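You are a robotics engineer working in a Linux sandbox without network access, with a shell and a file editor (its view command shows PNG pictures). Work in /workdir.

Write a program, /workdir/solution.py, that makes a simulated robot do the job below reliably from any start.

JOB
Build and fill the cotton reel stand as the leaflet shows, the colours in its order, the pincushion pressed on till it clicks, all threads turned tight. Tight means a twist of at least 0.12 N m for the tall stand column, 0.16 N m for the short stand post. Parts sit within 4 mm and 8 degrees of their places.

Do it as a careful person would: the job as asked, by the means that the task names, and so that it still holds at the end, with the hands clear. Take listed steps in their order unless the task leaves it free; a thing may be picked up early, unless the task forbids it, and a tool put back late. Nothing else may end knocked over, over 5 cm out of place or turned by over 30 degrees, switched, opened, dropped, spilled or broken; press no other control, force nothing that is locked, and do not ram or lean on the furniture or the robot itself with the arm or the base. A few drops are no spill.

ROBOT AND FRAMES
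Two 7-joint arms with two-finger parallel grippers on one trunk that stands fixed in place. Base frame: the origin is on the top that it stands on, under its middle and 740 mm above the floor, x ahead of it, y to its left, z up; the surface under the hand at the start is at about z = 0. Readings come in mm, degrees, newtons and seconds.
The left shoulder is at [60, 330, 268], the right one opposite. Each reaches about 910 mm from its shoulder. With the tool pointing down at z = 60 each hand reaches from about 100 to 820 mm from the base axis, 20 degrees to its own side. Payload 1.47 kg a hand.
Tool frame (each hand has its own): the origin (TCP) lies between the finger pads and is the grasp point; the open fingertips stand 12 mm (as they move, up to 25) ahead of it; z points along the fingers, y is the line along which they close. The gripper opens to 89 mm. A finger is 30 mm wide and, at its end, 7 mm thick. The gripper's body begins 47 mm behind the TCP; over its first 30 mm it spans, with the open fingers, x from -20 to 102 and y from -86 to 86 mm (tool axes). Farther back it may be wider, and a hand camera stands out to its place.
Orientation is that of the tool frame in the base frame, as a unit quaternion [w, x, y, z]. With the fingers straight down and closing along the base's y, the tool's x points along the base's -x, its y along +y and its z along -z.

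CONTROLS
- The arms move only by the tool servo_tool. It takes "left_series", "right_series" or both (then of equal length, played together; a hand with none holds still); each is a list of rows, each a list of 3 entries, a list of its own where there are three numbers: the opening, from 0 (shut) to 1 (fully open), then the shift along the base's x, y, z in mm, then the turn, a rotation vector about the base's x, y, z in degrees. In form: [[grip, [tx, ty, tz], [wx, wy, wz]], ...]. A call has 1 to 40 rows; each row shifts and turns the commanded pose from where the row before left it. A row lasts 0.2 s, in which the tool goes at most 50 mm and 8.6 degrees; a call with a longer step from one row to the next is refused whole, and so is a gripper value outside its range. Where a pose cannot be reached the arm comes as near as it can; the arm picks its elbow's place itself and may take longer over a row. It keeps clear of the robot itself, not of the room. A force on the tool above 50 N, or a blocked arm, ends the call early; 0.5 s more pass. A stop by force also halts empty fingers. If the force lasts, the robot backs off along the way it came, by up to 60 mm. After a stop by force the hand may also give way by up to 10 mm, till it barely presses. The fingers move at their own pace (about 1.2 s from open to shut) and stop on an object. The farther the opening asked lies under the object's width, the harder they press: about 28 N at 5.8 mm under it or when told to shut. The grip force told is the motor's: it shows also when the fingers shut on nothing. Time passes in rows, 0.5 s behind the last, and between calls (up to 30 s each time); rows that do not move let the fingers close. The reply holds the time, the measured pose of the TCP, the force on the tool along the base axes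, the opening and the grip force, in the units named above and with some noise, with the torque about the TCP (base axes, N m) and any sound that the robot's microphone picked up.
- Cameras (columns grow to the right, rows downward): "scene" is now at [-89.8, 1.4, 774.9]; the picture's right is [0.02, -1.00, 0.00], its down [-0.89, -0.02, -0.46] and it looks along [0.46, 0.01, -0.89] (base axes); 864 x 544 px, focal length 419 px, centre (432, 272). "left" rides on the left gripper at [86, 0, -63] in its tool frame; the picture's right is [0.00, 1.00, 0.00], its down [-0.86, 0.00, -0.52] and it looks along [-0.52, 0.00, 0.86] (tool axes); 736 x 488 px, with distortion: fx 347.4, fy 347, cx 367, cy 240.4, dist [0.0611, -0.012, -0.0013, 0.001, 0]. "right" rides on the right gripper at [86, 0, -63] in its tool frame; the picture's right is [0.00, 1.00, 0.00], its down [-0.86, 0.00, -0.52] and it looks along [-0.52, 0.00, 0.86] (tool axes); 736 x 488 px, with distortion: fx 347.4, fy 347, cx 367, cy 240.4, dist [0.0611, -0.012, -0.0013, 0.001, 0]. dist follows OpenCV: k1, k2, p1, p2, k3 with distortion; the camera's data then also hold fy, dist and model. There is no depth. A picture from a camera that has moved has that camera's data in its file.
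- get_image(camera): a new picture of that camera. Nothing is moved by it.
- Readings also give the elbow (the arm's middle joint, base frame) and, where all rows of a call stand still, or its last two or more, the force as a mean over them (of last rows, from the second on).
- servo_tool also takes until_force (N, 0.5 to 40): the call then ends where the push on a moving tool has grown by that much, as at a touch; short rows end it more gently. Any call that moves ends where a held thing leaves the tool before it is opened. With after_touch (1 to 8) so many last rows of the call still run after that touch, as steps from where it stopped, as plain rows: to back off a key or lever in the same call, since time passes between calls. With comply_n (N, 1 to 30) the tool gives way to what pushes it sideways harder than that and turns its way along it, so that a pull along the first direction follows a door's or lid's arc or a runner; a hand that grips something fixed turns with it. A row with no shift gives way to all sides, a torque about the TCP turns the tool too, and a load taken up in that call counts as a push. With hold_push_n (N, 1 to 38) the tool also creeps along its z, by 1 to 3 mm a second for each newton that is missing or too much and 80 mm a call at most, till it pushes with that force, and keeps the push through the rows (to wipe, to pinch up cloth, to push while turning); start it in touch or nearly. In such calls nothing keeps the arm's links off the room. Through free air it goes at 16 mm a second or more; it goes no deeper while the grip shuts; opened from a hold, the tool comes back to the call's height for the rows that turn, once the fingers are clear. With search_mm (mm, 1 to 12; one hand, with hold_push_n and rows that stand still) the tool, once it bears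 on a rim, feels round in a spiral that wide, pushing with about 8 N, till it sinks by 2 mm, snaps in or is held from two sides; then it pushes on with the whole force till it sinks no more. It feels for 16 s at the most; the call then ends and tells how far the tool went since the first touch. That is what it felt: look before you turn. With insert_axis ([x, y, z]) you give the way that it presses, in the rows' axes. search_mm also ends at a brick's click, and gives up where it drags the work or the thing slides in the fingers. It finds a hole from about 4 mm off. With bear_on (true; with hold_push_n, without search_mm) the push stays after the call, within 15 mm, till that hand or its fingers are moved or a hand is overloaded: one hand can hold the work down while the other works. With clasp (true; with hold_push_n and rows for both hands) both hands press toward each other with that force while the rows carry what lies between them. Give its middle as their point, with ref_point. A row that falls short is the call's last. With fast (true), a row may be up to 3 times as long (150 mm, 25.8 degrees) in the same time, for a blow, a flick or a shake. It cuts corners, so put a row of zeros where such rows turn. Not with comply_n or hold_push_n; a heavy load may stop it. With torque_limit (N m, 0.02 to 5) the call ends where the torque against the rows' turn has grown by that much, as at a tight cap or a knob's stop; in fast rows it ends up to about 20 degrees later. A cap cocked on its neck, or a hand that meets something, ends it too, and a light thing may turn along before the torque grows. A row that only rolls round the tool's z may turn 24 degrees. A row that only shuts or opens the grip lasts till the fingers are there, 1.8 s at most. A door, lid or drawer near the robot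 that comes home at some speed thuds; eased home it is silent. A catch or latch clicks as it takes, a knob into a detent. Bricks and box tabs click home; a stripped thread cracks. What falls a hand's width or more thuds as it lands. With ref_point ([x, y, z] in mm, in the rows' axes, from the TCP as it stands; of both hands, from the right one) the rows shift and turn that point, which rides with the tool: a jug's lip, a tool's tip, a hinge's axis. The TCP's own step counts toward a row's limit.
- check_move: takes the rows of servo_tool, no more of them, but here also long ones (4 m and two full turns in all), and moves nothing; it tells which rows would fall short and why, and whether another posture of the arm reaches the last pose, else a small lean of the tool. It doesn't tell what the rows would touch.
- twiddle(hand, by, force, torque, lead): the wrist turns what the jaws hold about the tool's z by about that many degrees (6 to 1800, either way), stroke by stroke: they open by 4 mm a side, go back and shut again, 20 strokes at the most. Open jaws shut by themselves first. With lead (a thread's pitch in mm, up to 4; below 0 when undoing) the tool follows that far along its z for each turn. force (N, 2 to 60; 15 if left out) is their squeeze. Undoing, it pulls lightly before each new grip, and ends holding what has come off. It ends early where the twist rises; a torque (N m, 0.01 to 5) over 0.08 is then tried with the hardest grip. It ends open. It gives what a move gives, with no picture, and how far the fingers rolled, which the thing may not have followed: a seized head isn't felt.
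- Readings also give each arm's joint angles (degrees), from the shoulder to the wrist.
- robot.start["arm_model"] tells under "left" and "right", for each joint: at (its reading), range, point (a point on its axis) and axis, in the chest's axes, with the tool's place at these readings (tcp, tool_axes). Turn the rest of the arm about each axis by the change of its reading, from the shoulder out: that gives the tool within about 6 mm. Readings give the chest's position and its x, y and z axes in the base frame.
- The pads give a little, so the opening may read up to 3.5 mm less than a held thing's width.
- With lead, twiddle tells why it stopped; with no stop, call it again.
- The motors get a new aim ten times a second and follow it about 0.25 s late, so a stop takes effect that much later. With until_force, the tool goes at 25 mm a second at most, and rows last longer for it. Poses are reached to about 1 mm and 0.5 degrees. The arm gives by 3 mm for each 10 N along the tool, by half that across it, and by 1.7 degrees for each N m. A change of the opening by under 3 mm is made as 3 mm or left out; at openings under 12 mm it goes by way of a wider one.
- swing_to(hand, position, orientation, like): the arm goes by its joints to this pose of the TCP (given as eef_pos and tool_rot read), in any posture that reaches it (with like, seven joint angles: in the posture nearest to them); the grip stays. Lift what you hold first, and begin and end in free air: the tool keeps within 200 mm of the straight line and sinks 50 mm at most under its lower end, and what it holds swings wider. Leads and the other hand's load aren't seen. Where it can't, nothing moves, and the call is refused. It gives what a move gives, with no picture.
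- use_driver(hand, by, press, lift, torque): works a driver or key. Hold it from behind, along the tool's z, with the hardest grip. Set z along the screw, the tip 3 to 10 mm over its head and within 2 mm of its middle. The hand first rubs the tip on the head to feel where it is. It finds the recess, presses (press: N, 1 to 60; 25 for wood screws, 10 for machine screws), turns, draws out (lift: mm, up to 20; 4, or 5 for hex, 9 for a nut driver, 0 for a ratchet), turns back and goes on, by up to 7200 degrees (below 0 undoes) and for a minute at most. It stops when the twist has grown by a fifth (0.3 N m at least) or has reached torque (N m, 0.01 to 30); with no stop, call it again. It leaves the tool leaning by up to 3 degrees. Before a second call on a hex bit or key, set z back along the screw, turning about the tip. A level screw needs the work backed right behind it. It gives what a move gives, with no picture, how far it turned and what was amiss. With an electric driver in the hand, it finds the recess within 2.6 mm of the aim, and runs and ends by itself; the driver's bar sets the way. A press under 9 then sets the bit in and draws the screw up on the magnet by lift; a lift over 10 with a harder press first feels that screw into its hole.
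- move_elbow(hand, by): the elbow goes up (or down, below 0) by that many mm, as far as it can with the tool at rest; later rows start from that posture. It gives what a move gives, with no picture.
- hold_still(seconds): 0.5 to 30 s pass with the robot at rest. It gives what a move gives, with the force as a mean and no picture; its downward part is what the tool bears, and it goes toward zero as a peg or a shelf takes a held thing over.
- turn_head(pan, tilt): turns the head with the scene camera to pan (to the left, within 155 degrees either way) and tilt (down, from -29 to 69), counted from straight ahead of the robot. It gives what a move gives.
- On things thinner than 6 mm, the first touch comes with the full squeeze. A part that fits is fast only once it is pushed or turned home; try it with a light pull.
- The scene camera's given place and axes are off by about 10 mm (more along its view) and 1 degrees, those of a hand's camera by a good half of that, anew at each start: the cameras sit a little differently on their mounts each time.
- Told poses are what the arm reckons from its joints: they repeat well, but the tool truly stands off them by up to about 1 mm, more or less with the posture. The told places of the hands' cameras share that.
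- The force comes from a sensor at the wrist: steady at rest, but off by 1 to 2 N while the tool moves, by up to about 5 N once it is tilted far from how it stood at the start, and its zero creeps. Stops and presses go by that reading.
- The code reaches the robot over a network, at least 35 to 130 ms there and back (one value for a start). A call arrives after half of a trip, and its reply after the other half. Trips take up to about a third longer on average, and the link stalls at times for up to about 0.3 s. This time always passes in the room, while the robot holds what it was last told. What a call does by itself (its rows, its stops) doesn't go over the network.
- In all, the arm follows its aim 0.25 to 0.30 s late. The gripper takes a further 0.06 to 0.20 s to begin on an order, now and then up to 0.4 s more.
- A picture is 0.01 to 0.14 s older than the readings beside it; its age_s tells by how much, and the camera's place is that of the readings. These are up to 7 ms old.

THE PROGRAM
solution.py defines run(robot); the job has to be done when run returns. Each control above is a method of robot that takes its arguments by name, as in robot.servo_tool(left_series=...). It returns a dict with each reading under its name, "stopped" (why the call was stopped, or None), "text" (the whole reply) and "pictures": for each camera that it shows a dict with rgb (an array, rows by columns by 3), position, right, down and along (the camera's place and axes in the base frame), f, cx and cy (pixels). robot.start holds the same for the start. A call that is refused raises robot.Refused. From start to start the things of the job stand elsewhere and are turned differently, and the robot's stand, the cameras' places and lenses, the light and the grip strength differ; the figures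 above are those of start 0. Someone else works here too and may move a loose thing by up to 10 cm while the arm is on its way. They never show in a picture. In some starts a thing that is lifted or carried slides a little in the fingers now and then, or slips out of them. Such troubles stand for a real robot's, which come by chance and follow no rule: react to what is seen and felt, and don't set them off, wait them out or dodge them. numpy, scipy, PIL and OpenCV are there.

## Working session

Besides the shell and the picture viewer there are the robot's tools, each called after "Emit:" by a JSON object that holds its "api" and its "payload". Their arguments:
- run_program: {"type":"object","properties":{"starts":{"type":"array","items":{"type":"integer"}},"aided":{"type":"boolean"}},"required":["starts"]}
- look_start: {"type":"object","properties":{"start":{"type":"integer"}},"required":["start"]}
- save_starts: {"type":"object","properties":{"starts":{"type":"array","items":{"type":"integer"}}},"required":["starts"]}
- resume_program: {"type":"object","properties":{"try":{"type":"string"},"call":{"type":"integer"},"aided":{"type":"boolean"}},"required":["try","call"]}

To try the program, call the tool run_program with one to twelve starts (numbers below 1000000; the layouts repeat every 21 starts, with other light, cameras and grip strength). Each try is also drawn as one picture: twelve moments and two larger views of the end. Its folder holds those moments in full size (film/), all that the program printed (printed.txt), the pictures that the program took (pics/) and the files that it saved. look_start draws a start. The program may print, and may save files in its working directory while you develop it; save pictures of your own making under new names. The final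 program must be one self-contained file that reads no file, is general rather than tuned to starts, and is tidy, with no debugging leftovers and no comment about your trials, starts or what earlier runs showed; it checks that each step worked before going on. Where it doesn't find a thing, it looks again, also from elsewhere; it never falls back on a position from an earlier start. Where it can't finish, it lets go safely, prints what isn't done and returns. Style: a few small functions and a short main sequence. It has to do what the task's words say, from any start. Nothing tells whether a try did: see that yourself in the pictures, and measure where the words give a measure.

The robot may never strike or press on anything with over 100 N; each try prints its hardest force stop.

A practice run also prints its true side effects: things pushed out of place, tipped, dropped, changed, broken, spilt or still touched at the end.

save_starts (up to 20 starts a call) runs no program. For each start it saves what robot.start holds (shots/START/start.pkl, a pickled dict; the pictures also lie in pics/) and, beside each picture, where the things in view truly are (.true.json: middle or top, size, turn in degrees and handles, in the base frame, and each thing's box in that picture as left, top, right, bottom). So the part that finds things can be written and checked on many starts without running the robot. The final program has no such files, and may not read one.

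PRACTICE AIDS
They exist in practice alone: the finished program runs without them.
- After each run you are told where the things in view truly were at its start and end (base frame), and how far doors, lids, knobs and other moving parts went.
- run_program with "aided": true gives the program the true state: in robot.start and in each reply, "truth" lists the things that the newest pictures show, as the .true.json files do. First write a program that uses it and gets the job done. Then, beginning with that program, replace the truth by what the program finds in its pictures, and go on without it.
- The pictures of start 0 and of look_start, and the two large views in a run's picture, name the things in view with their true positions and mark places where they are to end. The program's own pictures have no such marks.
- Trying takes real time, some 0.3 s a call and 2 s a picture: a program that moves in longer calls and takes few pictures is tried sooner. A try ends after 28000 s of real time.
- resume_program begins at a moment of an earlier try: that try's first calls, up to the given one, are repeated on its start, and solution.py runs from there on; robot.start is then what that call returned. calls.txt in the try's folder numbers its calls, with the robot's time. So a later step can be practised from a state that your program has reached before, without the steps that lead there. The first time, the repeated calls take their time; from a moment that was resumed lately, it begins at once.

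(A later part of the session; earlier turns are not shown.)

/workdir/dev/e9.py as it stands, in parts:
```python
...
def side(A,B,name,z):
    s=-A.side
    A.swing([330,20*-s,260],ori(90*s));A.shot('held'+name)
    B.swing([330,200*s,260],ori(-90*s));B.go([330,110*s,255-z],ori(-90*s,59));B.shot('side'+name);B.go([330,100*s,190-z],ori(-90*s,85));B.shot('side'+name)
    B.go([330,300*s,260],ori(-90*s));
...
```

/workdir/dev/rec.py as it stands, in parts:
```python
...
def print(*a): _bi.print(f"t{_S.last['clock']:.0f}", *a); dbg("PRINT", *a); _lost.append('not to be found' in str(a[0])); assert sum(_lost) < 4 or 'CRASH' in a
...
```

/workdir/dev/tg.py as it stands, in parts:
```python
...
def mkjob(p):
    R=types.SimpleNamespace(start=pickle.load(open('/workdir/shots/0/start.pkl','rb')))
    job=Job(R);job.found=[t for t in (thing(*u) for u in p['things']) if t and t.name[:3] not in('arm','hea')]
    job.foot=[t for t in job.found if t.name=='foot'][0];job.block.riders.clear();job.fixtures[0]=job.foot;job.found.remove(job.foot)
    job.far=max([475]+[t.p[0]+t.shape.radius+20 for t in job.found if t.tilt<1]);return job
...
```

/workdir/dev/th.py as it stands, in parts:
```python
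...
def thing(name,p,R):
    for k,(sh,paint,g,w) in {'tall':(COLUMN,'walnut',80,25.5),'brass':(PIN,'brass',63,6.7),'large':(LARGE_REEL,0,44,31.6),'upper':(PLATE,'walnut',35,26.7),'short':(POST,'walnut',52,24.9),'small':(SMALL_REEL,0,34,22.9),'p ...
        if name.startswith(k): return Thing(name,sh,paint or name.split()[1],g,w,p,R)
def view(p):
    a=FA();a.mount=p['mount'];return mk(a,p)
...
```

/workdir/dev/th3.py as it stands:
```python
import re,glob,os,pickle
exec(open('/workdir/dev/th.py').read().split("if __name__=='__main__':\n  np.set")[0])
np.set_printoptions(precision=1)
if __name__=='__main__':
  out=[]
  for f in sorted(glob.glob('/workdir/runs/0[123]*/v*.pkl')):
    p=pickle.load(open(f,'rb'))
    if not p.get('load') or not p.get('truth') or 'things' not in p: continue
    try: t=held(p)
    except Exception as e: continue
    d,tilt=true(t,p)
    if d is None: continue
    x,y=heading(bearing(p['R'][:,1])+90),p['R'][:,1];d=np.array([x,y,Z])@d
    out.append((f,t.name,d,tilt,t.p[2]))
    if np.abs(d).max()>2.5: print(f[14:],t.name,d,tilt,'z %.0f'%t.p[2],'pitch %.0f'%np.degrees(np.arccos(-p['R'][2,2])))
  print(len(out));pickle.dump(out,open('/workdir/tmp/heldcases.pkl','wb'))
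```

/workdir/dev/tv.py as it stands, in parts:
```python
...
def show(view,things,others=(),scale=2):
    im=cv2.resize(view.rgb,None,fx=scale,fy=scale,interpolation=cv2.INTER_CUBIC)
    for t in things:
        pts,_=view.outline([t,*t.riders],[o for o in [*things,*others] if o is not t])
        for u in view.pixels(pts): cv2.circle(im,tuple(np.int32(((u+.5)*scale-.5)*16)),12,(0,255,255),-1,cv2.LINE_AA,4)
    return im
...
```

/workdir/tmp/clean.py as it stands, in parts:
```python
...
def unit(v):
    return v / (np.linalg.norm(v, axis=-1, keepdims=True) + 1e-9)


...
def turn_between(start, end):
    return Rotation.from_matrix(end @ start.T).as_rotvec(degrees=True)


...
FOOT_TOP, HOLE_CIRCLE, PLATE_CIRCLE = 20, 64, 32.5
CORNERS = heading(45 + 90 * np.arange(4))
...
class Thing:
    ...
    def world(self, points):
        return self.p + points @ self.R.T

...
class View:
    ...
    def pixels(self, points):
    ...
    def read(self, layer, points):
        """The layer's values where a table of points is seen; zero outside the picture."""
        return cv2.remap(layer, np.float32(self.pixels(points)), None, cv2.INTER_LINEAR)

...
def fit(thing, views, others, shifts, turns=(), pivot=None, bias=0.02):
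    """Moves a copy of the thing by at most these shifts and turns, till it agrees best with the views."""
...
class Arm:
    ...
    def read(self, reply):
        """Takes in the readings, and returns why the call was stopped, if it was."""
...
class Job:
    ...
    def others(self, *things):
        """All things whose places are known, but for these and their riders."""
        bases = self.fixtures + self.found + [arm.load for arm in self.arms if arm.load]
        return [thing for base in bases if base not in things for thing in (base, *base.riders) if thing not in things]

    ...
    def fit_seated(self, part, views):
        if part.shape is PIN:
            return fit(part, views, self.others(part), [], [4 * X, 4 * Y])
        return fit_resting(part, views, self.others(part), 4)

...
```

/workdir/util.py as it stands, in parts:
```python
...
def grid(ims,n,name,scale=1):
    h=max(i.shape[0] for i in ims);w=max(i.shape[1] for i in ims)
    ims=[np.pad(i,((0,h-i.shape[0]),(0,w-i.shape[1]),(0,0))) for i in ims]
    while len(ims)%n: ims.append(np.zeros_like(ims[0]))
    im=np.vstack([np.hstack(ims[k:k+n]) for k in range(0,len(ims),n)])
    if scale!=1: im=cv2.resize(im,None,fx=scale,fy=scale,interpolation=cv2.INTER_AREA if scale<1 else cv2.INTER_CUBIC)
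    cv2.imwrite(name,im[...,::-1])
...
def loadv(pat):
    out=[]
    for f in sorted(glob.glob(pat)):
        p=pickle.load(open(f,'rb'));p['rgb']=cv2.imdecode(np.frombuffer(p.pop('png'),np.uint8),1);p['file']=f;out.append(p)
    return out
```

```bash
cd /workdir && grep -B4 "fit brass pin 2 0+2" runs/061_start225/log.txt | grep image; cat > dev/tpin.py <<'E'
exec(open('/workdir/dev/tg.py').read().split("if __name__=='__main__':\n    d,n,name")[0])
tiles=[]
for n in sys.argv[3:]:
    p=loadv(glob.glob(f'/workdir/runs/{sys.argv[1]}/v{int(n):04d}*')[0])[0];v=view(p);job=mkjob(p);foot=job.foot
    pins=[o for o in job.found if o.name==sys.argv[2]];k=int(sys.argv[2][-1])-1
    up=thing(sys.argv[2],foot.world(HOLE_CIRCLE*CORNERS[k]+6*Z),foot.R);O=job.others(up)
    m=job.fit_seated(up,[v]);e0=fit(up,[v],O,[],[.01*X,.01*Y]);print(n,'upright e%.2f c%.2f'%e0[1:],'fit',turn_between(up.R,m.thing.R),'e%.2f c%.2f'%m[1:])
    x,y=(v.pixels(up.middle)*4).astype(int)
    for T in [],[up],[m.thing]:
        im=cv2.copyMakeBorder(show(v,T,O,4),300,300,300,300,0);tiles.append(im[y:y+560,x+180:x+420])
grid(tiles,6,'/workdir/tmp/m.png')
E
python3 dev/tpin.py 061_start225 "brass pin 2" $(grep -B4 "fit brass pin 2 0+2" runs/061_start225/log.txt | grep image | head -2 | tr -dc '0-9\n')
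```

```text
   #178 image left
   #284 image left
   #298 image left
   #312 image left
178 upright e0.45 c0.18 fit [4.  1.4 0. ] e0.55 c0.06
284 upright e0.39 c0.19 fit [4.  1.8 0. ] e0.55 c0.15
```

View /workdir/tmp/m.png

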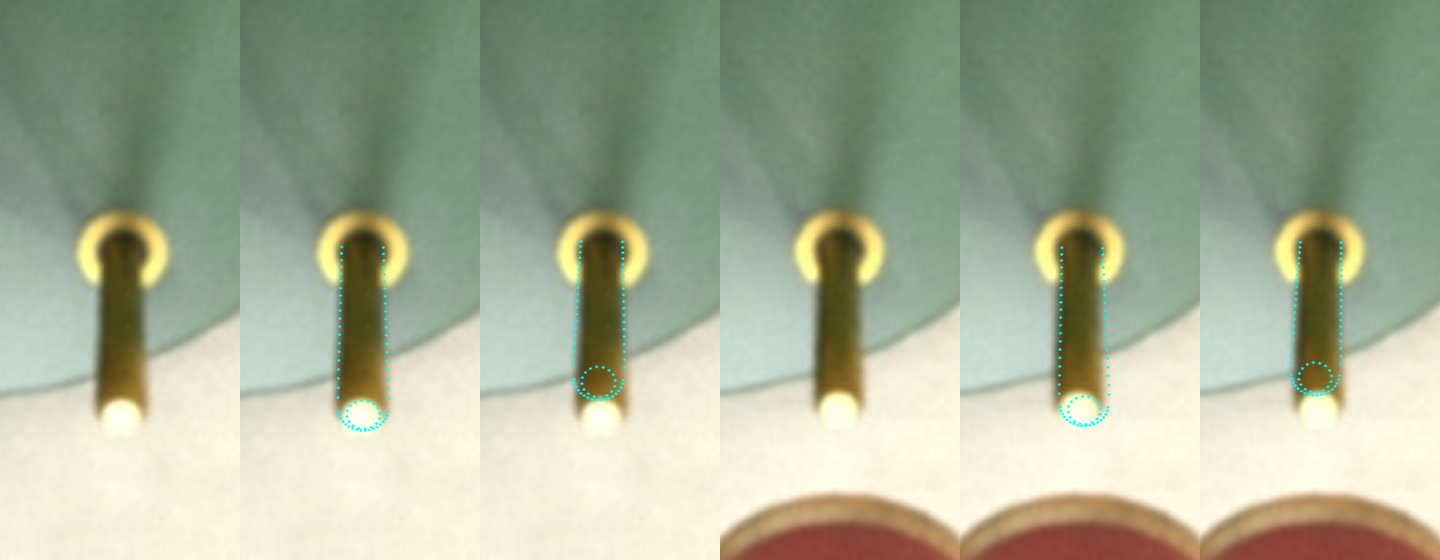

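```bash
cd /workdir && cat > dev/tpin2.py <<'E'
"""seated pins: true tip offset against the fit, along and across the line of sight"""
import re,multiprocessing as mp
exec(open('/workdir/dev/tg.py').read().split("if __name__=='__main__':\n    d,n,name")[0])
cases=[]
for d in sorted(glob.glob('/workdir/runs/04[2-7]*')+glob.glob('/workdir/runs/05[36]*')+glob.glob('/workdir/runs/061*')):
    try: L=open(d+'/log.txt').read().split('\n')
    except OSError: continue
    for l in L:
        if l[:3].isupper() and l[0]!=' ': stage=l.split()[0]
        if m:=re.match(r'   #(\d+) image (\w)',l): f=f'{d}/v{int(m[1]):04d}_{m[2]}.pkl'
        if m:=re.match(r'   fit (brass pin \d) 0\+2',l): cases.append((f,m[1],stage))
def one(c):
    f,name,stage=c;p=loadv(f)[0]
    if 'things' not in p or not p['truth']: return None
    v=view(p);job=mkjob(p);foot=job.foot;k=int(name[-1])-1
    up=thing(name,foot.world(HOLE_CIRCLE*CORNERS[k]+6*Z),foot.R);O=job.others(up)
    T=[u for u in p['truth'] if u['name'].startswith('brass') and np.linalg.norm(u['centre']-up.middle)<8]
    if not T: return None
    a=unit((up.p-v.eye)*[1,1,0]);B=np.array([a,np.cross(Z,a)])
    m=fit(up,[v],O,[],[4*X,4*Y]);side=fit(up,[v],O,[],[4*a,.01*B[1]])
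    return f[14:],stage,T[0]['tilt'],B@(T[0]['centre']-up.middle),B@m.thing.R[:,2]*64,m.edge,B@side.thing.R[:,2]*64,side.edge
if __name__=='__main__':
    with mp.Pool(2) as P: out=[r for r in P.map(one,cases,8) if r]
    pickle.dump(out,open('/workdir/tmp/tpin2.pkl','wb'))
    for st in 'SEEN_IN_PLACE','AIM':
        o=[r for r in out if r[1]==st];print(st,len(o),'true tilt',Counter(r[2] for r in o))
        for t in range(5):
            q=np.array([[*r[4],r[5]-r[7]] for r in o if r[2]==t])
            if len(q): print(' tilt',t,len(q),'along',np.percentile(q[:,0],[0,5,50,95,100]),'across',np.percentile(q[:,1],[0,5,50,95,100]),'gain*100',100*np.percentile(q[:,2],[50,95,100]))
E
time python3 dev/tpin2.py; grep -h "8 4 \[0, 0, -1\]" -c runs/0[4-6]*/log.txt | tr '\n' ' '; grep -l "reel does not go in" runs/0[4-6]*/printed.txt
```

```text
SEEN_IN_PLACE 153 true tilt Counter({0: 131, 2: 7, 3: 6, 4: 5, 1: 4})
 tilt 0 131 along [-4.7 -0.9 -0.1  0.7  0.9] across [-1.6 -1.  -0.1  0.8  2.2] gain*100 [ 1.   8.8 20.8]
 tilt 1 4 along [-1.7 -1.5 -0.5 -0.2 -0.2] across [-1.6 -1.3  0.4  0.8  0.9] gain*100 [ 1.8 22.1 25.6]
 tilt 2 7 along [-2.9 -2.6 -1.4  0.5  0.5] across [-2.  -2.  -0.5  1.3  1.4] gain*100 [18.  27.2 29.3]
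 tilt 3 6 along [-2.5 -2.4 -1.9  2.8  3.2] across [-1.3 -1.1  0.6  1.3  1.4] gain*100 [27.6 29.3 29.6]
 tilt 4 5 along [1.2 1.3 2.9 3.9 4. ] across [-3.8 -3.6 -1.2 -0.8 -0.7] gain*100 [17.3 26.3 28.3]
AIM 151 true tilt Counter({0: 148, 3: 2, 4: 1})
 tilt 0 148 along [-4.8 -1.1  0.   1.3  1.7] across [-2.7 -1.2 -0.   1.3  2.2] gain*100 [ 1.7 13.4 27.3]
 tilt 3 2 along [-1.3 -1.1  0.6  2.3  2.5] across [-0.5 -0.2  2.   4.3  4.5] gain*100 [17.5 18.8 19. ]
 tilt 4 1 along [4.2 4.2 4.2 4.2 4.2] across [1.6 1.6 1.6 1.6 1.6] gain*100 [21.3 21.3 21.3]
0 0 0 0 1 0 0 0 0 2 1 1 0 0 0 0 0 0 0 0 0 0 1 0 1 0 0 0 0 3 0 0 0 0 0 0 0 1 0 0 1 0 0 0 0 0 0 0 0 0 1 3 1 0 runs/040_start39/printed.txt
runs/040_start51/printed.txt
runs/040_start58/printed.txt
runs/054_start92/printed.txt
runs/061_start225/printed.txt
real	0m24.880s
user	0m43.903s
sys	0m3.188s
```

```bash
cd /workdir && wc -l src/*.py && cat src/a_shapes.py
```

```text
  237 src/a_shapes.py
  358 src/b_vision.py
  128 src/c_motion.py
   98 src/d_plan.py
  406 src/e_job.py
 1227 total
"""Builds and fills the cotton reel stand. Lengths are in mm and angles in degrees, in the base frame."""
from collections import Counter
from copy import copy
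from dataclasses import dataclass, field, replace
from itertools import islice, product
from typing import NamedTuple

import cv2
import numpy as np
from scipy.ndimage import gaussian_filter, minimum_filter1d, shift
from scipy.optimize import least_squares
from scipy.spatial.transform import Rotation

X, Y, Z = np.eye(3)
STILL = np.zeros(3)


def wrap(angle, period=360):
    return (angle + period / 2) % period - period / 2


def heading(angle):
    angle = np.radians(angle)
    return np.stack([np.cos(angle), np.sin(angle), 0 * angle], -1)


def bearing(v):
    return np.degrees(np.arctan2(v[1], v[0]))


def unit(v):
    return v / (np.linalg.norm(v, axis=-1, keepdims=True) + 1e-9)


def apart(p, q):
    """Distance as seen from above."""
    return np.linalg.norm((p - q)[..., :2], axis=-1)


def turn(vector):
    return Rotation.from_rotvec(vector, degrees=True).as_matrix()


def attitude(yaw, tilt=0):
    return turn(yaw * Z) @ turn(tilt * Y)


def turn_between(start, end):
    return Rotation.from_matrix(end @ start.T).as_rotvec(degrees=True)


def rotation_of(quaternion):
    return Rotation.from_quat(np.roll(quaternion, -1)).as_matrix()


def circle(z, r, n):
    return r * heading(np.arange(n) * 360 / n) + z * Z


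# ---------------------------------------------------------------- what the things are like

# Darkest and lightest brightness, then red over green and yellow over blue: logarithms, relative to the table.
PAINTS = {
    "green": (-1.0, -0.1, -0.38, 0.25), "blue": (-1.0, -0.1, -0.30, -0.50),
    "yellow": (-0.7, 0.2, 0.17, 0.91), "red": (-1.0, -0.1, 0.73, 0.45),
    "white": (0.25, 0.9, 0.03, 0.05), "pink": (-0.6, 0.3, 0.41, 0.10),
    "crimson": (-1.0, -0.2, 0.75, 0.30), "walnut": (-1.1, -0.3, 0.30, 0.38),
    "iron": (-0.9, -0.25, -0.18, 0.01), "beech": (-0.25, 0.2, 0.21, 0.41), "brass": (-1.0, 0.5, 0.19, 0.74),
}
FOOT_TOP, HOLE_CIRCLE, PLATE_CIRCLE = 20, 64, 32.5
CORNERS = heading(45 + 90 * np.arange(4))
RINGS = HOLE_CIRCLE * CORNERS + FOOT_TOP * Z
SLOTS = np.outer([-51, -17, 17, 51], X) + 5 * Z


class Shape:
    """Turned bodies side by side. Each is (place, profile, rims), with profile and rims as (height, radius).

    Its colour shows at the spots, or along the core when it lies; the halo lies round them and shows another."""

    def __init__(self, *bodies, spots, period=0, flat=90):
        self.flat = flat    # its tilt when it lies on the table
        self.period = period    # it looks the same after a turn by this much; 0 if it is round
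        self.bodies = [(place, *np.array(profile, float).T) for place, profile, _ in bodies]
        self.height = max(z[-1] for _, z, _ in self.bodies)
        self.radius = self.span = max(np.linalg.norm(place) + r.max() for place, _, r in self.bodies)
        self.spots = np.vstack([circle(z, r, 12) for z, r in spots])
        self.halo = np.vstack([circle(z, self.radius + 7, 12) for z, _ in spots])
        self.core = np.outer(np.linspace(0.12, 0.88, 9), self.bodies[0][1][-1] * Z)
        rims, skin = [], []
        for place, _, circles in bodies:
            for z, r in circles:
                ring = circle(0, r, int(np.clip(2.5 * r, 16, 80)))
                rims.append(np.stack([place + ring + z * Z, np.cross(Z, unit(ring))]))
        for place, zs, rs in self.bodies:
            for z in np.arange(zs[0] + 1, zs[-1], 2.5):
                low, r, high = np.interp([z - 0.5, z, z + 0.5], zs, rs)
                skin.append(np.stack([place + circle(z, r, 36), unit(circle(low - high, 1, 36))]))
        self.rim, self.tangent = np.hstack(rims)
        self.skin, self.normal = np.hstack(skin)
        self.hull = np.vstack([self.rim, self.spots, self.skin[::7]])

    def contains(self, points):
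        return np.any([apart(points, place) < np.interp(points[..., 2], z, r, 0, 0) - 0.2
                       for place, z, r in self.bodies], 0)


class Box(Shape):
    def __init__(self, length, width, height):
        self.half = np.array([length, width, height]) / 2
        self.period, self.height, self.radius, self.span = 180, height, width / 2, length / 2
        corners = np.array([(-1, -1, 0), (1, -1, 0), (1, 1, 0), (-1, 1, 0)]) * self.half
        sides = np.roll(corners, -1, 0) - corners
        edge = np.vstack([corners + k * sides for k in np.arange(0, 1, 0.05)])
        self.rim, self.tangent = np.vstack([edge, edge + height * Z]), np.tile(unit(sides), (40, 1))
        self.spots, self.halo = 0.7 * edge[::3] + height * Z, edge[::3] * [1.2, 1.7, 0] + height / 2 * Z
        self.skin = self.normal = np.empty((0, 3))
        self.hull = np.vstack([self.rim, self.spots])

    def contains(self, points):
        return (np.abs(points - self.height / 2 * Z) < self.half - 0.2).all(-1)


def rod(radius, low, high, place=STILL):
    """A round bar with a bevelled tip."""
    return place, [(low, radius), (high - 1.5, radius), (high, radius - 1.2)], [(low, radius), (high, radius - 1.2)]


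def reel(radius, height, bore):
    def both_ends(end):
        return end + [(height - z, r) for z, r in end[::-1]]

    profile = both_ends([(0, radius), (3.5, radius), (3.6, radius - 0.7)])
    rims = both_ends([(1.2, bore), (0, bore + 2.2), (0, radius - 1.3), (0.7, radius), (3.8, radius - 0.7)])
    return Shape((STILL, profile, rims), spots=[(height, 0.66 * radius)])


FOOT = Shape((STILL, [(0, 87), (10, 87), (19, 83.6), (FOOT_TOP, 82)], [(0, 87), (10, 87), (19, 83.6)]),
             *[(HOLE_CIRCLE * c, [(19, 1), (19.1, 1)], [(FOOT_TOP, 3.9), (FOOT_TOP, 6.6)]) for c in CORNERS],
             spots=[(FOOT_TOP, 45), (FOOT_TOP, 76)], period=90)
COLUMN = Shape((STILL, [(0, 17.8), (7, 17.8), (25, 10.3), (35, 13), (45, 10.3), (52, 12.9), (85, 12.9)],
                [(0.5, 17.8), (83.7, 12.9), (85, 11.7)]), rod(4.1, 85, 122),
               spots=[(10, 9), (45, 7), (80, 9)], flat=93.6)
PIN = Shape(rod(3.3, 1.7, 64), spots=[(30, 1.5), (45, 1.5), (60, 1.5)])
PLATE = Shape((STILL, [(0, 45.6), (8, 45.6), (8.1, 13.4), (26, 13.4)], [(0, 45.6), (8, 45.6), (25.5, 13.4), (26, 4.6)]),
              *[rod(2.6, 8, 42, PLATE_CIRCLE * c) for c in CORNERS], spots=[(8, 22), (8, 39)], period=90)
POST = Shape((STILL, [(0, 12.3), (14, 11.8), (20.5, 8.5), (26, 12.2), (32, 12.6), (51, 12.6), (52, 11.4)],
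              [(0.9, 12.3), (50.6, 12.6), (52, 11.4)]), rod(3.9, 52, 61), spots=[(8, 8), (28, 8), (48, 8)])
CUSHION = Shape((STILL, [(0, 5), (2.4, 21), (10, 21), (11, 18), (16, 20.3), (21, 21), (26, 20.3), (30, 18), (34, 13.5),
                         (37, 6)], [(3.5, 20.8), (14.4, 19.9)]), spots=[(24, 14), (33, 6)])
LARGE_REEL, SMALL_REEL, BLOCK = reel(15.8, 42, 4.2), reel(11.5, 28, 3.7), Box(140, 40, 22)
ARM_BASE = Shape((STILL, [(0, 63), (10, 63), (11, 46), (330, 46)], [(0, 63)]), spots=[(10, 55)])
HEAD_POLE = Shape((STILL, [(0, 55), (130, 50), (131, 28), (600, 28)], [(0, 55)]), spots=[(130, 40)])


@dataclass(eq=False)
class Thing:
    """A thing at some place. Its copies, at other places, count as the same thing."""
    name: str
    shape: Shape
    paint: str
    grasp: float = 0    # height of the grasp point over its underside
    width: float = 0    # its width there
    p: np.ndarray = field(default_factory=STILL.copy)    # middle of its underside
    R: np.ndarray = field(default_factory=lambda: np.eye(3))
    riders: list = field(default_factory=list)    # the things that stand on it

    def __eq__(self, other):
        return self.name == other.name

    @property
    def middle(self):
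        return self.world(self.shape.height / 2 * Z)

    @property
    def bottom(self):
        return self.world(self.shape.hull)[:, 2].min()

    @property
    def tilt(self):
        return np.degrees(np.arccos(self.R[2, 2].clip(-1, 1)))

    @property
    def lying(self):
        return self.tilt > 40

    def distance(self, points):
        """From its outline, as seen from above. Its outline is taken as a line with a width."""
        half = (self.shape.span - self.shape.radius) * self.R[:, 0] + self.shape.height / 2 * self.R[:, 2]
        along = (points - self.middle)[..., :2] @ half[:2] / (half[:2] @ half[:2] + 1e-6)
        return apart(points, self.middle + along.clip(-1, 1)[..., None] * half) - self.shape.radius

    def world(self, points):
        return self.p + points @ self.R.T

    def local(self, points):
        return (points - self.p) @ self.R

    def move(self, p, R):
        for rider in self.riders:
            rider.move(p + R @ self.local(rider.p), R @ self.R.T @ rider.R)
        self.p, self.R = p, R

    def at(self, p, R=None):
        """A copy of it, moved there."""
        moved = replace(self, riders=[replace(rider) for rider in self.riders])
        moved.move(p, self.R if R is None else R)
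        return moved

    def reversed(self):
        """A copy of a lying part, with its ends changed over."""
        return self.at(self.world(self.shape.height * Z), self.R * [1, -1, -1])


CAMERA = np.array([86, 0, -63])    # in the tool frame
PAD = 12    # from the TCP to where the pads bear on a part


def fingertip(width):
    """How far the fingertips stand ahead of the TCP at this opening."""
    return np.sqrt(55 ** 2 - (width / 2 - 9) ** 2) - 30


def hand_boxes(width):
    """The hand as boxes (x from, to; |y| from, to; z from, to) in the tool frame, the fingers first."""
    gap, tip = width / 2, fingertip(width)
    return [(-16, 16, gap, gap + 7, tip - 42, tip), (-9, 9, gap, gap + 13, tip - 42, tip - 9),
            (-14, 14, gap, gap + 18, tip - 72, tip - 42), (-7, 7, gap, gap + 32, tip - 72, tip - 50),
            (-7, 7, gap, 53 + 0.4 * width, -80, tip - 62), (-26, 26, 0, 50, -80, -47), (-38, 38, 0, 52, -130, -80),
            (-58, -35, 0, 16, -124, -78), (38, 80, 0, 8, -120, -92), (72, 112, 0, 22, -102, -55),
            (-50, 50, 0, 50, -300, -130)]


def hand_corners(width):
    """The eight corners of each of these boxes, and of its mirror image."""
    return np.array([[(x, side * y, z) for x in box[:2] for y in box[2:4] for z in box[4:]]
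                     for box in hand_boxes(width) for side in (-1, 1)])
```

```bash
cd /workdir && cat src/b_vision.py
```

```text
# ---------------------------------------------------------------- seeing


def tints_of(logs):
    """Brightness and hue of each pixel relative to the grey table around it."""
    tints = cv2.transform(logs, np.float32([[1 / 3, 1 / 3, 1 / 3], [1, -1, 0], [0.5, 0.5, -1]]))
    small = cv2.resize(tints, None, fx=0.125, fy=0.125, interpolation=cv2.INTER_AREA)
    pale = (np.hypot(small[..., 1], small[..., 2]) < 0.3) & (small[..., 0] > np.percentile(small[..., 0], 50))
    grey = np.median(small[pale], 0) if pale.any() else np.float32([5, 0, 0])
    off = small - grey
    table = np.float32((np.hypot(off[..., 1], off[..., 2]) < 0.12) & (off[..., 0] > -0.5))[..., None]
    light = cv2.GaussianBlur(off * table, (0, 0), 5) / (cv2.GaussianBlur(table, (0, 0), 5)[..., None] + 0.02)
    return tints - grey - cv2.resize(light, tints.shape[1::-1])


def edges_of(logs):
    """Strength of the colour edges, as vectors at twice the angle of their normals."""
    dx, dy = (cv2.Sobel(logs, -1, *order, scale=1 / 8) for order in ((1, 0), (0, 1)))
    edges = np.dstack([(dx * dx - dy * dy).mean(2), 2 * (dx * dy).mean(2)])
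    strength = np.sqrt(np.linalg.norm(edges, axis=2, keepdims=True)) + 1e-6
    return edges / (strength * (strength + 0.06))


def likeness(tints, paint):
    dark, light, red, yellow = PAINTS[paint]
    hue = np.hypot(tints[..., 1] - red, tints[..., 2] - yellow) / (0.06 + 0.13 * np.hypot(red, yellow))
    shade = (tints[..., 0] - np.clip(tints[..., 0], dark, light)) / 0.1
    shadowed = 0.3 * (paint == "white") * (tints[..., 0] > -0.4)    # in a shadow, white is as grey as the table
    return np.exp(-hue ** 2 / 2) * np.maximum(np.exp(-shade ** 2 / 2), shadowed)


def unhidden(points, eye, things):
    """Which of the points are behind none of the things, as seen from the eye."""
    rays = points + np.geomspace(2.2, 150, 28)[:, None, None] * unit(eye - points)
    seen = np.ones(len(points), bool)
    for thing in things:
        near = seen & (apart(rays, thing.p).min(0) < apart(thing.world(thing.shape.hull), thing.p).max())
        seen[near] = ~thing.shape.contains(thing.local(rays[:, near])).any(0)
    return seen


class View:
    """A picture of a hand's camera, with where it was taken from."""

    def __init__(self, arm, picture):
        self.arm, self.width = arm, arm.width
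        self.p, self.R = arm.p, arm.R
        self.focal, self.centre = np.array([picture["f"], picture["fy"]]), np.array([picture["cx"], picture["cy"]])
        self.dist, self.told_axes = picture["dist"], np.array([picture[k] for k in ("right", "down", "along")]).T
        logs = np.log(cv2.GaussianBlur(np.float32(picture["rgb"]), (0, 0), 0.7) + 12)
        self.tints, self.edges = tints_of(logs), edges_of(logs)
        self.soft_edges = cv2.GaussianBlur(self.edges, (0, 0), 2.5)
        self.mount(arm.mount)
        self.mask_fingers()

    def mount(self, error):
        self.eye = self.p + self.R @ (CAMERA + error[:3])
        self.axes = self.told_axes @ turn(error[3:])

    def beside(self, bodies):
        """1 for the pixels that are clear of these bodies, each given by its corners; 0 for the rest."""
        clear = np.ones(self.tints.shape[:2], np.uint8)
        for corners in bodies:
            cv2.fillConvexPoly(clear, cv2.convexHull(np.int32(self.pixels(corners))), 0)
        return np.float32(cv2.erode(clear, np.ones((7, 7)), borderValue=0))

    def mask_fingers(self):
        self.clear = self.beside(self.p + hand_corners(self.width)[:12] @ self.R.T)

    def without(self, things):
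        """A copy with these things wiped out of it."""
        view, kept = copy(self), self.beside(thing.world(thing.shape.hull) for thing in things)[..., None]
        view.tints, view.edges, view.soft_edges = self.tints * kept, self.edges * kept, self.soft_edges * kept
        return view

    def pixels(self, points):
        local = (points - self.eye) @ self.axes
        depth = np.maximum(local[..., 2], 10)
        x, y = local[..., 0] / depth, local[..., 1] / depth
        k1, k2, p1, p2, _ = self.dist
        r2 = np.minimum(x * x + y * y, 3)
        scale = 1 + r2 * (k1 + k2 * r2) + 2 * (p1 * y + p2 * x)
        return np.stack([x * scale + p2 * r2, y * scale + p1 * r2], -1) * self.focal + self.centre

    def read(self, layer, points):
        """The layer's values where a table of points is seen; zero outside the picture."""
        return cv2.remap(layer, np.float32(self.pixels(points)), None, cv2.INTER_LINEAR)

    def shows(self, points, things=()):
        """Which of the points are in the picture, and behind neither the fingers nor these things."""
        _, across, ahead = ((points - self.p) @ self.R).T
        between = (np.abs(across) < self.width / 2 - 1) & (np.abs(ahead) < 25) & (apart(points, self.p) < 50)
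        seen = between | (self.read(self.clear, points[None])[0] > 0.99)
        seen[seen] = unhidden(points[seen], self.eye, things)
        return seen

    def outline(self, things, others):
        """Points on the visible edges of the things, and the edges expected there."""
        points, along = [], []
        for thing in things:
            shape = thing.shape
            ray = unit(thing.local(self.eye) - shape.skin)
            front = ((ray * shape.normal).sum(1) > -0.087 * apart(ray, STILL)).reshape(-1, 36)
            inner = minimum_filter1d(front, 3, 0, mode="nearest") & minimum_filter1d(front, 3, 1, mode="wrap")
            grazed = (front & ~inner).ravel()
            points.append(thing.world(np.vstack([shape.rim, shape.skin[grazed]])))
            along.append(np.vstack([shape.tangent, np.cross(shape.normal, ray)[grazed]]) @ thing.R.T)
        points, along = np.vstack(points), np.vstack(along)
        dx, dy = unit(self.pixels(points + along) - self.pixels(points)).T
        seen = self.shows(points, [*things, *others])
        return points[seen], np.stack([dy * dy - dx * dx, -2 * dx * dy], 1)[seen]


class Match(NamedTuple):
    """A thing as fitted to pictures, and how well its edges and its colour agree with them, from 0 to 1."""
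    thing: Thing
    edge: float = 0
    colour: float = 0

    @property
    def worth(self):
        return self.edge * max(self.colour, 0) ** 0.5

    @property
    def good(self):
        return self.edge > 0.27 and self.colour > 0.03

    @property
    def sure(self):
        return self.edge > 0.38 and self.good

    @property
    def likely(self):
        """Enough for a thing that is where it was expected: its colour may be in shadow or out of sight."""
        return self.edge > 0.31 or self.good


def sharpest(*matches):
    return max(matches, key=lambda match: match.edge)


def fit(thing, views, others, shifts, turns=(), pivot=None, bias=0.02):
    """Moves a copy of the thing by at most these shifts and turns, till it agrees best with the views."""
    pivot = thing.p if pivot is None else pivot
    moves = np.array([[*s, *STILL] for s in shifts] + [[*STILL, *t] for t in turns])
    spots, halo = thing.world(thing.shape.core if thing.lying else thing.shape.spots), thing.world(thing.shape.halo)
    clues = [(view, *view.outline([thing, *thing.riders], others), view.shows(spots, others + thing.riders))
             for view in views]
    clues = [clue for clue in clues if len(clue[1]) > 15]
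    if not clues:
        return Match(thing)

    def moved(points, tries):
        move = tries @ moves
        return pivot + move[:, None, :3] + (points - pivot) @ turn(-move[:, 3:])

    def agreement(tries, soft=False):
        edge, colour = [], [np.zeros((len(tries), 1))]
        for view, points, expected, shown in clues:
            edge.append((view.read(view.soft_edges if soft else view.edges, moved(points, tries)) * expected).sum(2))
            inside, around = (likeness(view.read(view.tints, moved(p, tries)), thing.paint) for p in (spots, halo))
            colour.append(inside[:, shown] - 0.7 * around.mean(1, keepdims=True))
        return np.hstack(edge).mean(1), np.hstack(colour).mean(1)

    chance = np.random.default_rng(0)
    tries = chance.uniform(-1, 1, (100 * len(moves) ** 2, len(moves)))
    tries[0] = 0
    for step in range(9):
        edge, colour = agreement(tries, soft=step < 2)
        best = tries[np.argsort(bias * (tries ** 2).sum(1) - edge - 0.4 * 0.7 ** step * colour)[:12]]
        spread = np.cov(best.T, bias=True) + (0.06 * 0.6 ** step) ** 2 * np.eye(len(moves))
        tries = np.vstack([best, chance.multivariate_normal(best[:3].mean(0), spread, 30 * len(moves)).clip(-1, 1)])
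    (edge,), (colour,) = agreement(best[:1])
    return Match(thing.at(moved(thing.p[None], best[:1])[0, 0], turn((best[0] @ moves)[3:]) @ thing.R), edge, colour)


def fit_resting(thing, views, others, within):
    turns = [10 * Z] if thing.shape.period or thing.tilt > 20 else []
    return fit(thing, views, others, [within * X, within * Y], turns, thing.middle)


def fit_leaning(part, views, others, within):
    """A fit at any height and tilt, unless that sinks into what it lies on. It counts for less than a plain fit."""
    match = fit(part, views, others, within * np.eye(3), (3 + within) * part.R.T[:2], part.middle)
    core = match.thing.world(part.shape.core)
    sunk = match.thing.bottom < -2 or match.thing.lying and any(core[:, 2] < floor_under(core, others) + 1)
    return Match(part) if sunk else match._replace(edge=match.edge - 0.04)


def fit_held(part, view, others):
    """How the part sits in the fingers: as it was gripped, unless it has plainly slid or swung between them."""
    if not view.shows(part.world(circle(0, part.shape.radius, 12)), others).any():
        return Match(part)    # with its underside hidden there is no telling
    across, pads = view.R[:, 1], part.world((part.grasp - PAD) * Z)
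    level = np.cross(Z, across)
    kept = fit(part, [view], others, [2 * level, 1.5 * across], [3 * Z] if part.shape.period else [])
    slid = sharpest(*[fit(kept.thing.at(kept.thing.p - down * Z), [view], others, [1.5 * level, 7 * Z])
                      for down in (-9, 2, 13, 24)])
    swung = fit(slid.thing, [view], others, [2.5 * level, across, 4 * Z], [15 * across], pads)
    return (kept, slid, swung)[np.argmax([max(kept.edge, 0.28), slid.edge - 0.05, swung.edge - 0.1])]


def nearest_views(thing, views, others, count):
    spots = thing.world(thing.shape.spots)
    worth = [view.shows(spots, others).mean() ** 2 / np.linalg.norm(view.eye - thing.p) for view in views]
    return [views[k] for k in np.argsort(worth)[::-1][:count] if worth[k] > 0]


def votes_for(paint, views, points):
    """How well the views show this colour at a table of points. Near views count most."""
    weights = [view.read(view.clear, points) / ((points - view.eye) ** 2).sum(2) + 1e-8 for view in views]
    return np.average([likeness(view.read(view.tints, points), paint) for view in views], 0, weights)


def grid_over(region):
    (x0, y0), (x1, y1) = region
    return np.mgrid[x0:x1:3, y0:y1:3, 0:1].transpose(1, 2, 3, 0)[:, :, 0].astype(float)


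def peaks(votes, grid, spacing):
    while votes.max() > 0.01:
        place = grid[np.unravel_index(votes.argmax(), votes.shape)]
        yield place
        votes[apart(grid, place) < spacing] = 0


def standing_places(thing, views, others, region):
    """The places, away from the others, where the views show a disc or ring of the thing's colour; the best first."""
    shape, grid = thing.shape, grid_over(region)
    votes = np.mean([votes_for(thing.paint, views, grid + z * Z) for z in np.unique(shape.spots[:, 2])], 0)
    votes = cv2.GaussianBlur(votes, (0, 0), shape.span / 6 if shape.period else 0.6)
    if not shape.period:
        inside, around = ([shift(votes, -p[:2] / 3, order=1, mode="nearest") for p in points]
                          for points in (shape.spots, shape.halo))
        votes = np.percentile(inside, 30, 0) - np.minimum(np.percentile(around, 70, 0), votes)
    for other in others:
        votes[other.distance(grid) < 6] = 0
    return peaks(votes, grid, shape.radius + 8)


def best_of(matches, others):
    """The best of the matches that are not in the place of another part."""
    parts = [other for other in others if other.grasp]
    return max(matches, key=lambda match: match.worth * all(part.distance(match.thing.middle) > 0 for part in parts))


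def detect(thing, views, others, region):
    """The best match for the thing, standing where it was or elsewhere in the region. A pin can't stand by itself."""
    if thing.shape is PIN:
        return Match(thing)
    best, period = Match(thing), thing.shape.period or 15
    yaws = bearing(thing.R[:, 0]) + wrap(np.arange(0, period, 15), period)
    for count, place in enumerate([thing.p * [1, 1, 0], *islice(standing_places(thing, views, others, region), 12)]):
        near = nearest_views(thing.at(place, np.eye(3)), views, others, 3)
        guesses = [thing.at(place, attitude(yaw)) for yaw in yaws]
        best = best_of([best, *[fit_resting(guess, near, others, 14) for guess in guesses]], others)
        if best.good and count >= (2 if thing.shape.period else 4):
            break
    return fit_resting(best.thing, nearest_views(best.thing, views, others, 4), others, 4) if best.edge else best


def floor_under(points, things):
    """The height of what a part would lie on at these points: the table, the foot or the pin block."""
    return np.max([(thing.shape in (FOOT, BLOCK)) * (thing.distance(points) < -2) * thing.shape.height
                   for thing in things], 0)


def fallen_places(thing, views, others, region):
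    """The points, away from the others, where the views show a patch of the part's colour; the best first."""
    radius, flat = thing.shape.radius, grid_over(region)
    flat[..., 2] = floor_under(flat, others) + radius
    grid = np.array([flat + z * Z for z in ((0, 12, 30) if thing.shape is PIN else (0,))])
    votes = np.array([votes_for(thing.paint, views, level) for level in grid])
    votes = gaussian_filter(votes, (0, radius / 6, radius / 6)) - gaussian_filter(votes, (0, radius, radius))
    for other in others:
        if other.shape not in (FOOT, BLOCK):
            votes[:, other.distance(flat) < 6] = 0
    return peaks(votes, grid, radius + 12)


def poses_through(thing, views, place, tilts, count):
    """The part in those poses through this point that best follow the colour in the views."""
    attitudes = np.array([attitude(yaw, tilt) for tilt in tilts for yaw in range(0, 360, 15)])
    heights = thing.shape.core[:, 2]
    cores = place + (heights - heights[:, None])[..., None] * attitudes[:, None, None, :, 2]
    votes = votes_for(thing.paint, views, cores.reshape(-1, 9, 3)).mean(1).reshape(-1, 9) * (cores[..., 2].min(2) > -2)
    return [thing.at(place - heights[votes[k].argmax()] * attitudes[k, :, 2], attitudes[k])
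            for k in np.argsort(-votes.max(1))[:count]]


def fallen_matches(thing, views, others, place):
    """Fits of the part lying at this point. By the foot or the block, a pin may also lean or stick in a hole."""
    near = nearest_views(thing.at(place, np.eye(3)), views, others, 4)
    for guess in poses_through(thing, views, place, [thing.shape.flat], 12 if thing.shape is PIN else 24):
        yield fit_resting(guess.at(guess.p + (floor_under(place, others) - guess.bottom) * Z), near, others, 8)
    if thing.shape is PIN and any(other.shape in (FOOT, BLOCK) and other.distance(place) < 50 for other in others):
        for guess in poses_through(thing, views, place, (2, 12, 24, 55, 66, 78), 8):
            yield fit_leaning(guess, near, others, 8)


def detect_fallen(thing, views, others, region):
    """The best match for the part, lying or leaning somewhere in the region."""
    views = [view.without(other for other in others if other.paint == thing.paint) for view in views]
    places = islice(fallen_places(thing, views, others, region), 15)
    best = best_of([Match(thing), *[m for p in places for m in fallen_matches(thing, views, others, p)]], others)
    near = nearest_views(best.thing, views, others, 5)
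    match = sharpest(fit_resting(best.thing, near, others, 3), fit_leaning(best.thing, near, others, 4))
    return match._replace(thing=thing.at(match.thing.p, attitude(bearing(match.thing.R[:, 2]), match.thing.tilt)))


def find(thing, views, others, region):
    """The best match for the thing in the region, whether it stands or has fallen over."""
    match = detect(thing, views, others, region)
    return match if thing.shape.period else sharpest(match, detect_fallen(thing, views, others, region))


def ring_near(place, view, within):
    """The pixel of the brass ring that the view shows near this place, if it shows one."""
    reach = within + 9
    patch = np.mgrid[-reach:reach + 0.1:0.25, -reach:reach + 0.1:0.25, 0:1].transpose(1, 2, 3, 0)[:, :, 0]
    inner = slice(4 * within, -4 * within)
    ring = cv2.GaussianBlur(np.float32(np.abs(apart(patch[inner, inner], STILL) - 5.3) < 1.3), (0, 0), 1.5)
    match = cv2.matchTemplate(view.read(view.tints, place + patch)[..., 2].clip(-0.1, 0.7), ring, cv2.TM_CCOEFF_NORMED)
    if match.max() > 0.6 and view.shows(place + circle(0, 9, 8)).all():
        return view.pixels(place + [*np.array(np.unravel_index(match.argmax(), match.shape)) / 4 - within, 0])


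def calibrate(arm, views, foot):
    """Works out how the arm's camera sits on its mount, from the brass rings of the foot as seen from all round.

    A guess holds the foot's shift and turn, then the mount's. Returns the foot, or None if the views disagree."""

    def assume(guess):
        for view in views:
            view.mount(guess[3:])
        return foot.at(foot.p + [*guess[:2], 0], turn(guess[2] * Z) @ foot.R)

    def sightings(guess, within):
        places = assume(guess).world(RINGS)
        return [(view, k, pixel) for view in views for k in range(4)
                if (pixel := ring_near(places[k], view, within)) is not None]

    def misfit(guess, seen):
        places = assume(guess).world(RINGS)
        return np.concatenate([view.pixels(places[k]) - pixel for view, k, pixel in seen] + [guess[3:] / 60])

    guess = max((np.r_[0, 0, yaw, arm.mount] for yaw in range(0, 90, 15)), key=lambda g: len(sightings(g, 18)))
    for within, noise in ((21, 2), (5, 0.4)):
        seen = sightings(guess, within)
        guess = least_squares(misfit, guess, loss="cauchy", f_scale=noise, args=[seen]).x
    if len(seen) < 12 or np.percentile(np.abs(misfit(guess, seen)), 85) > 1.2:
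        return None
    arm.mount, foot = guess[3:], assume(guess)
    for view in views:
        view.mask_fingers()
    return foot
```

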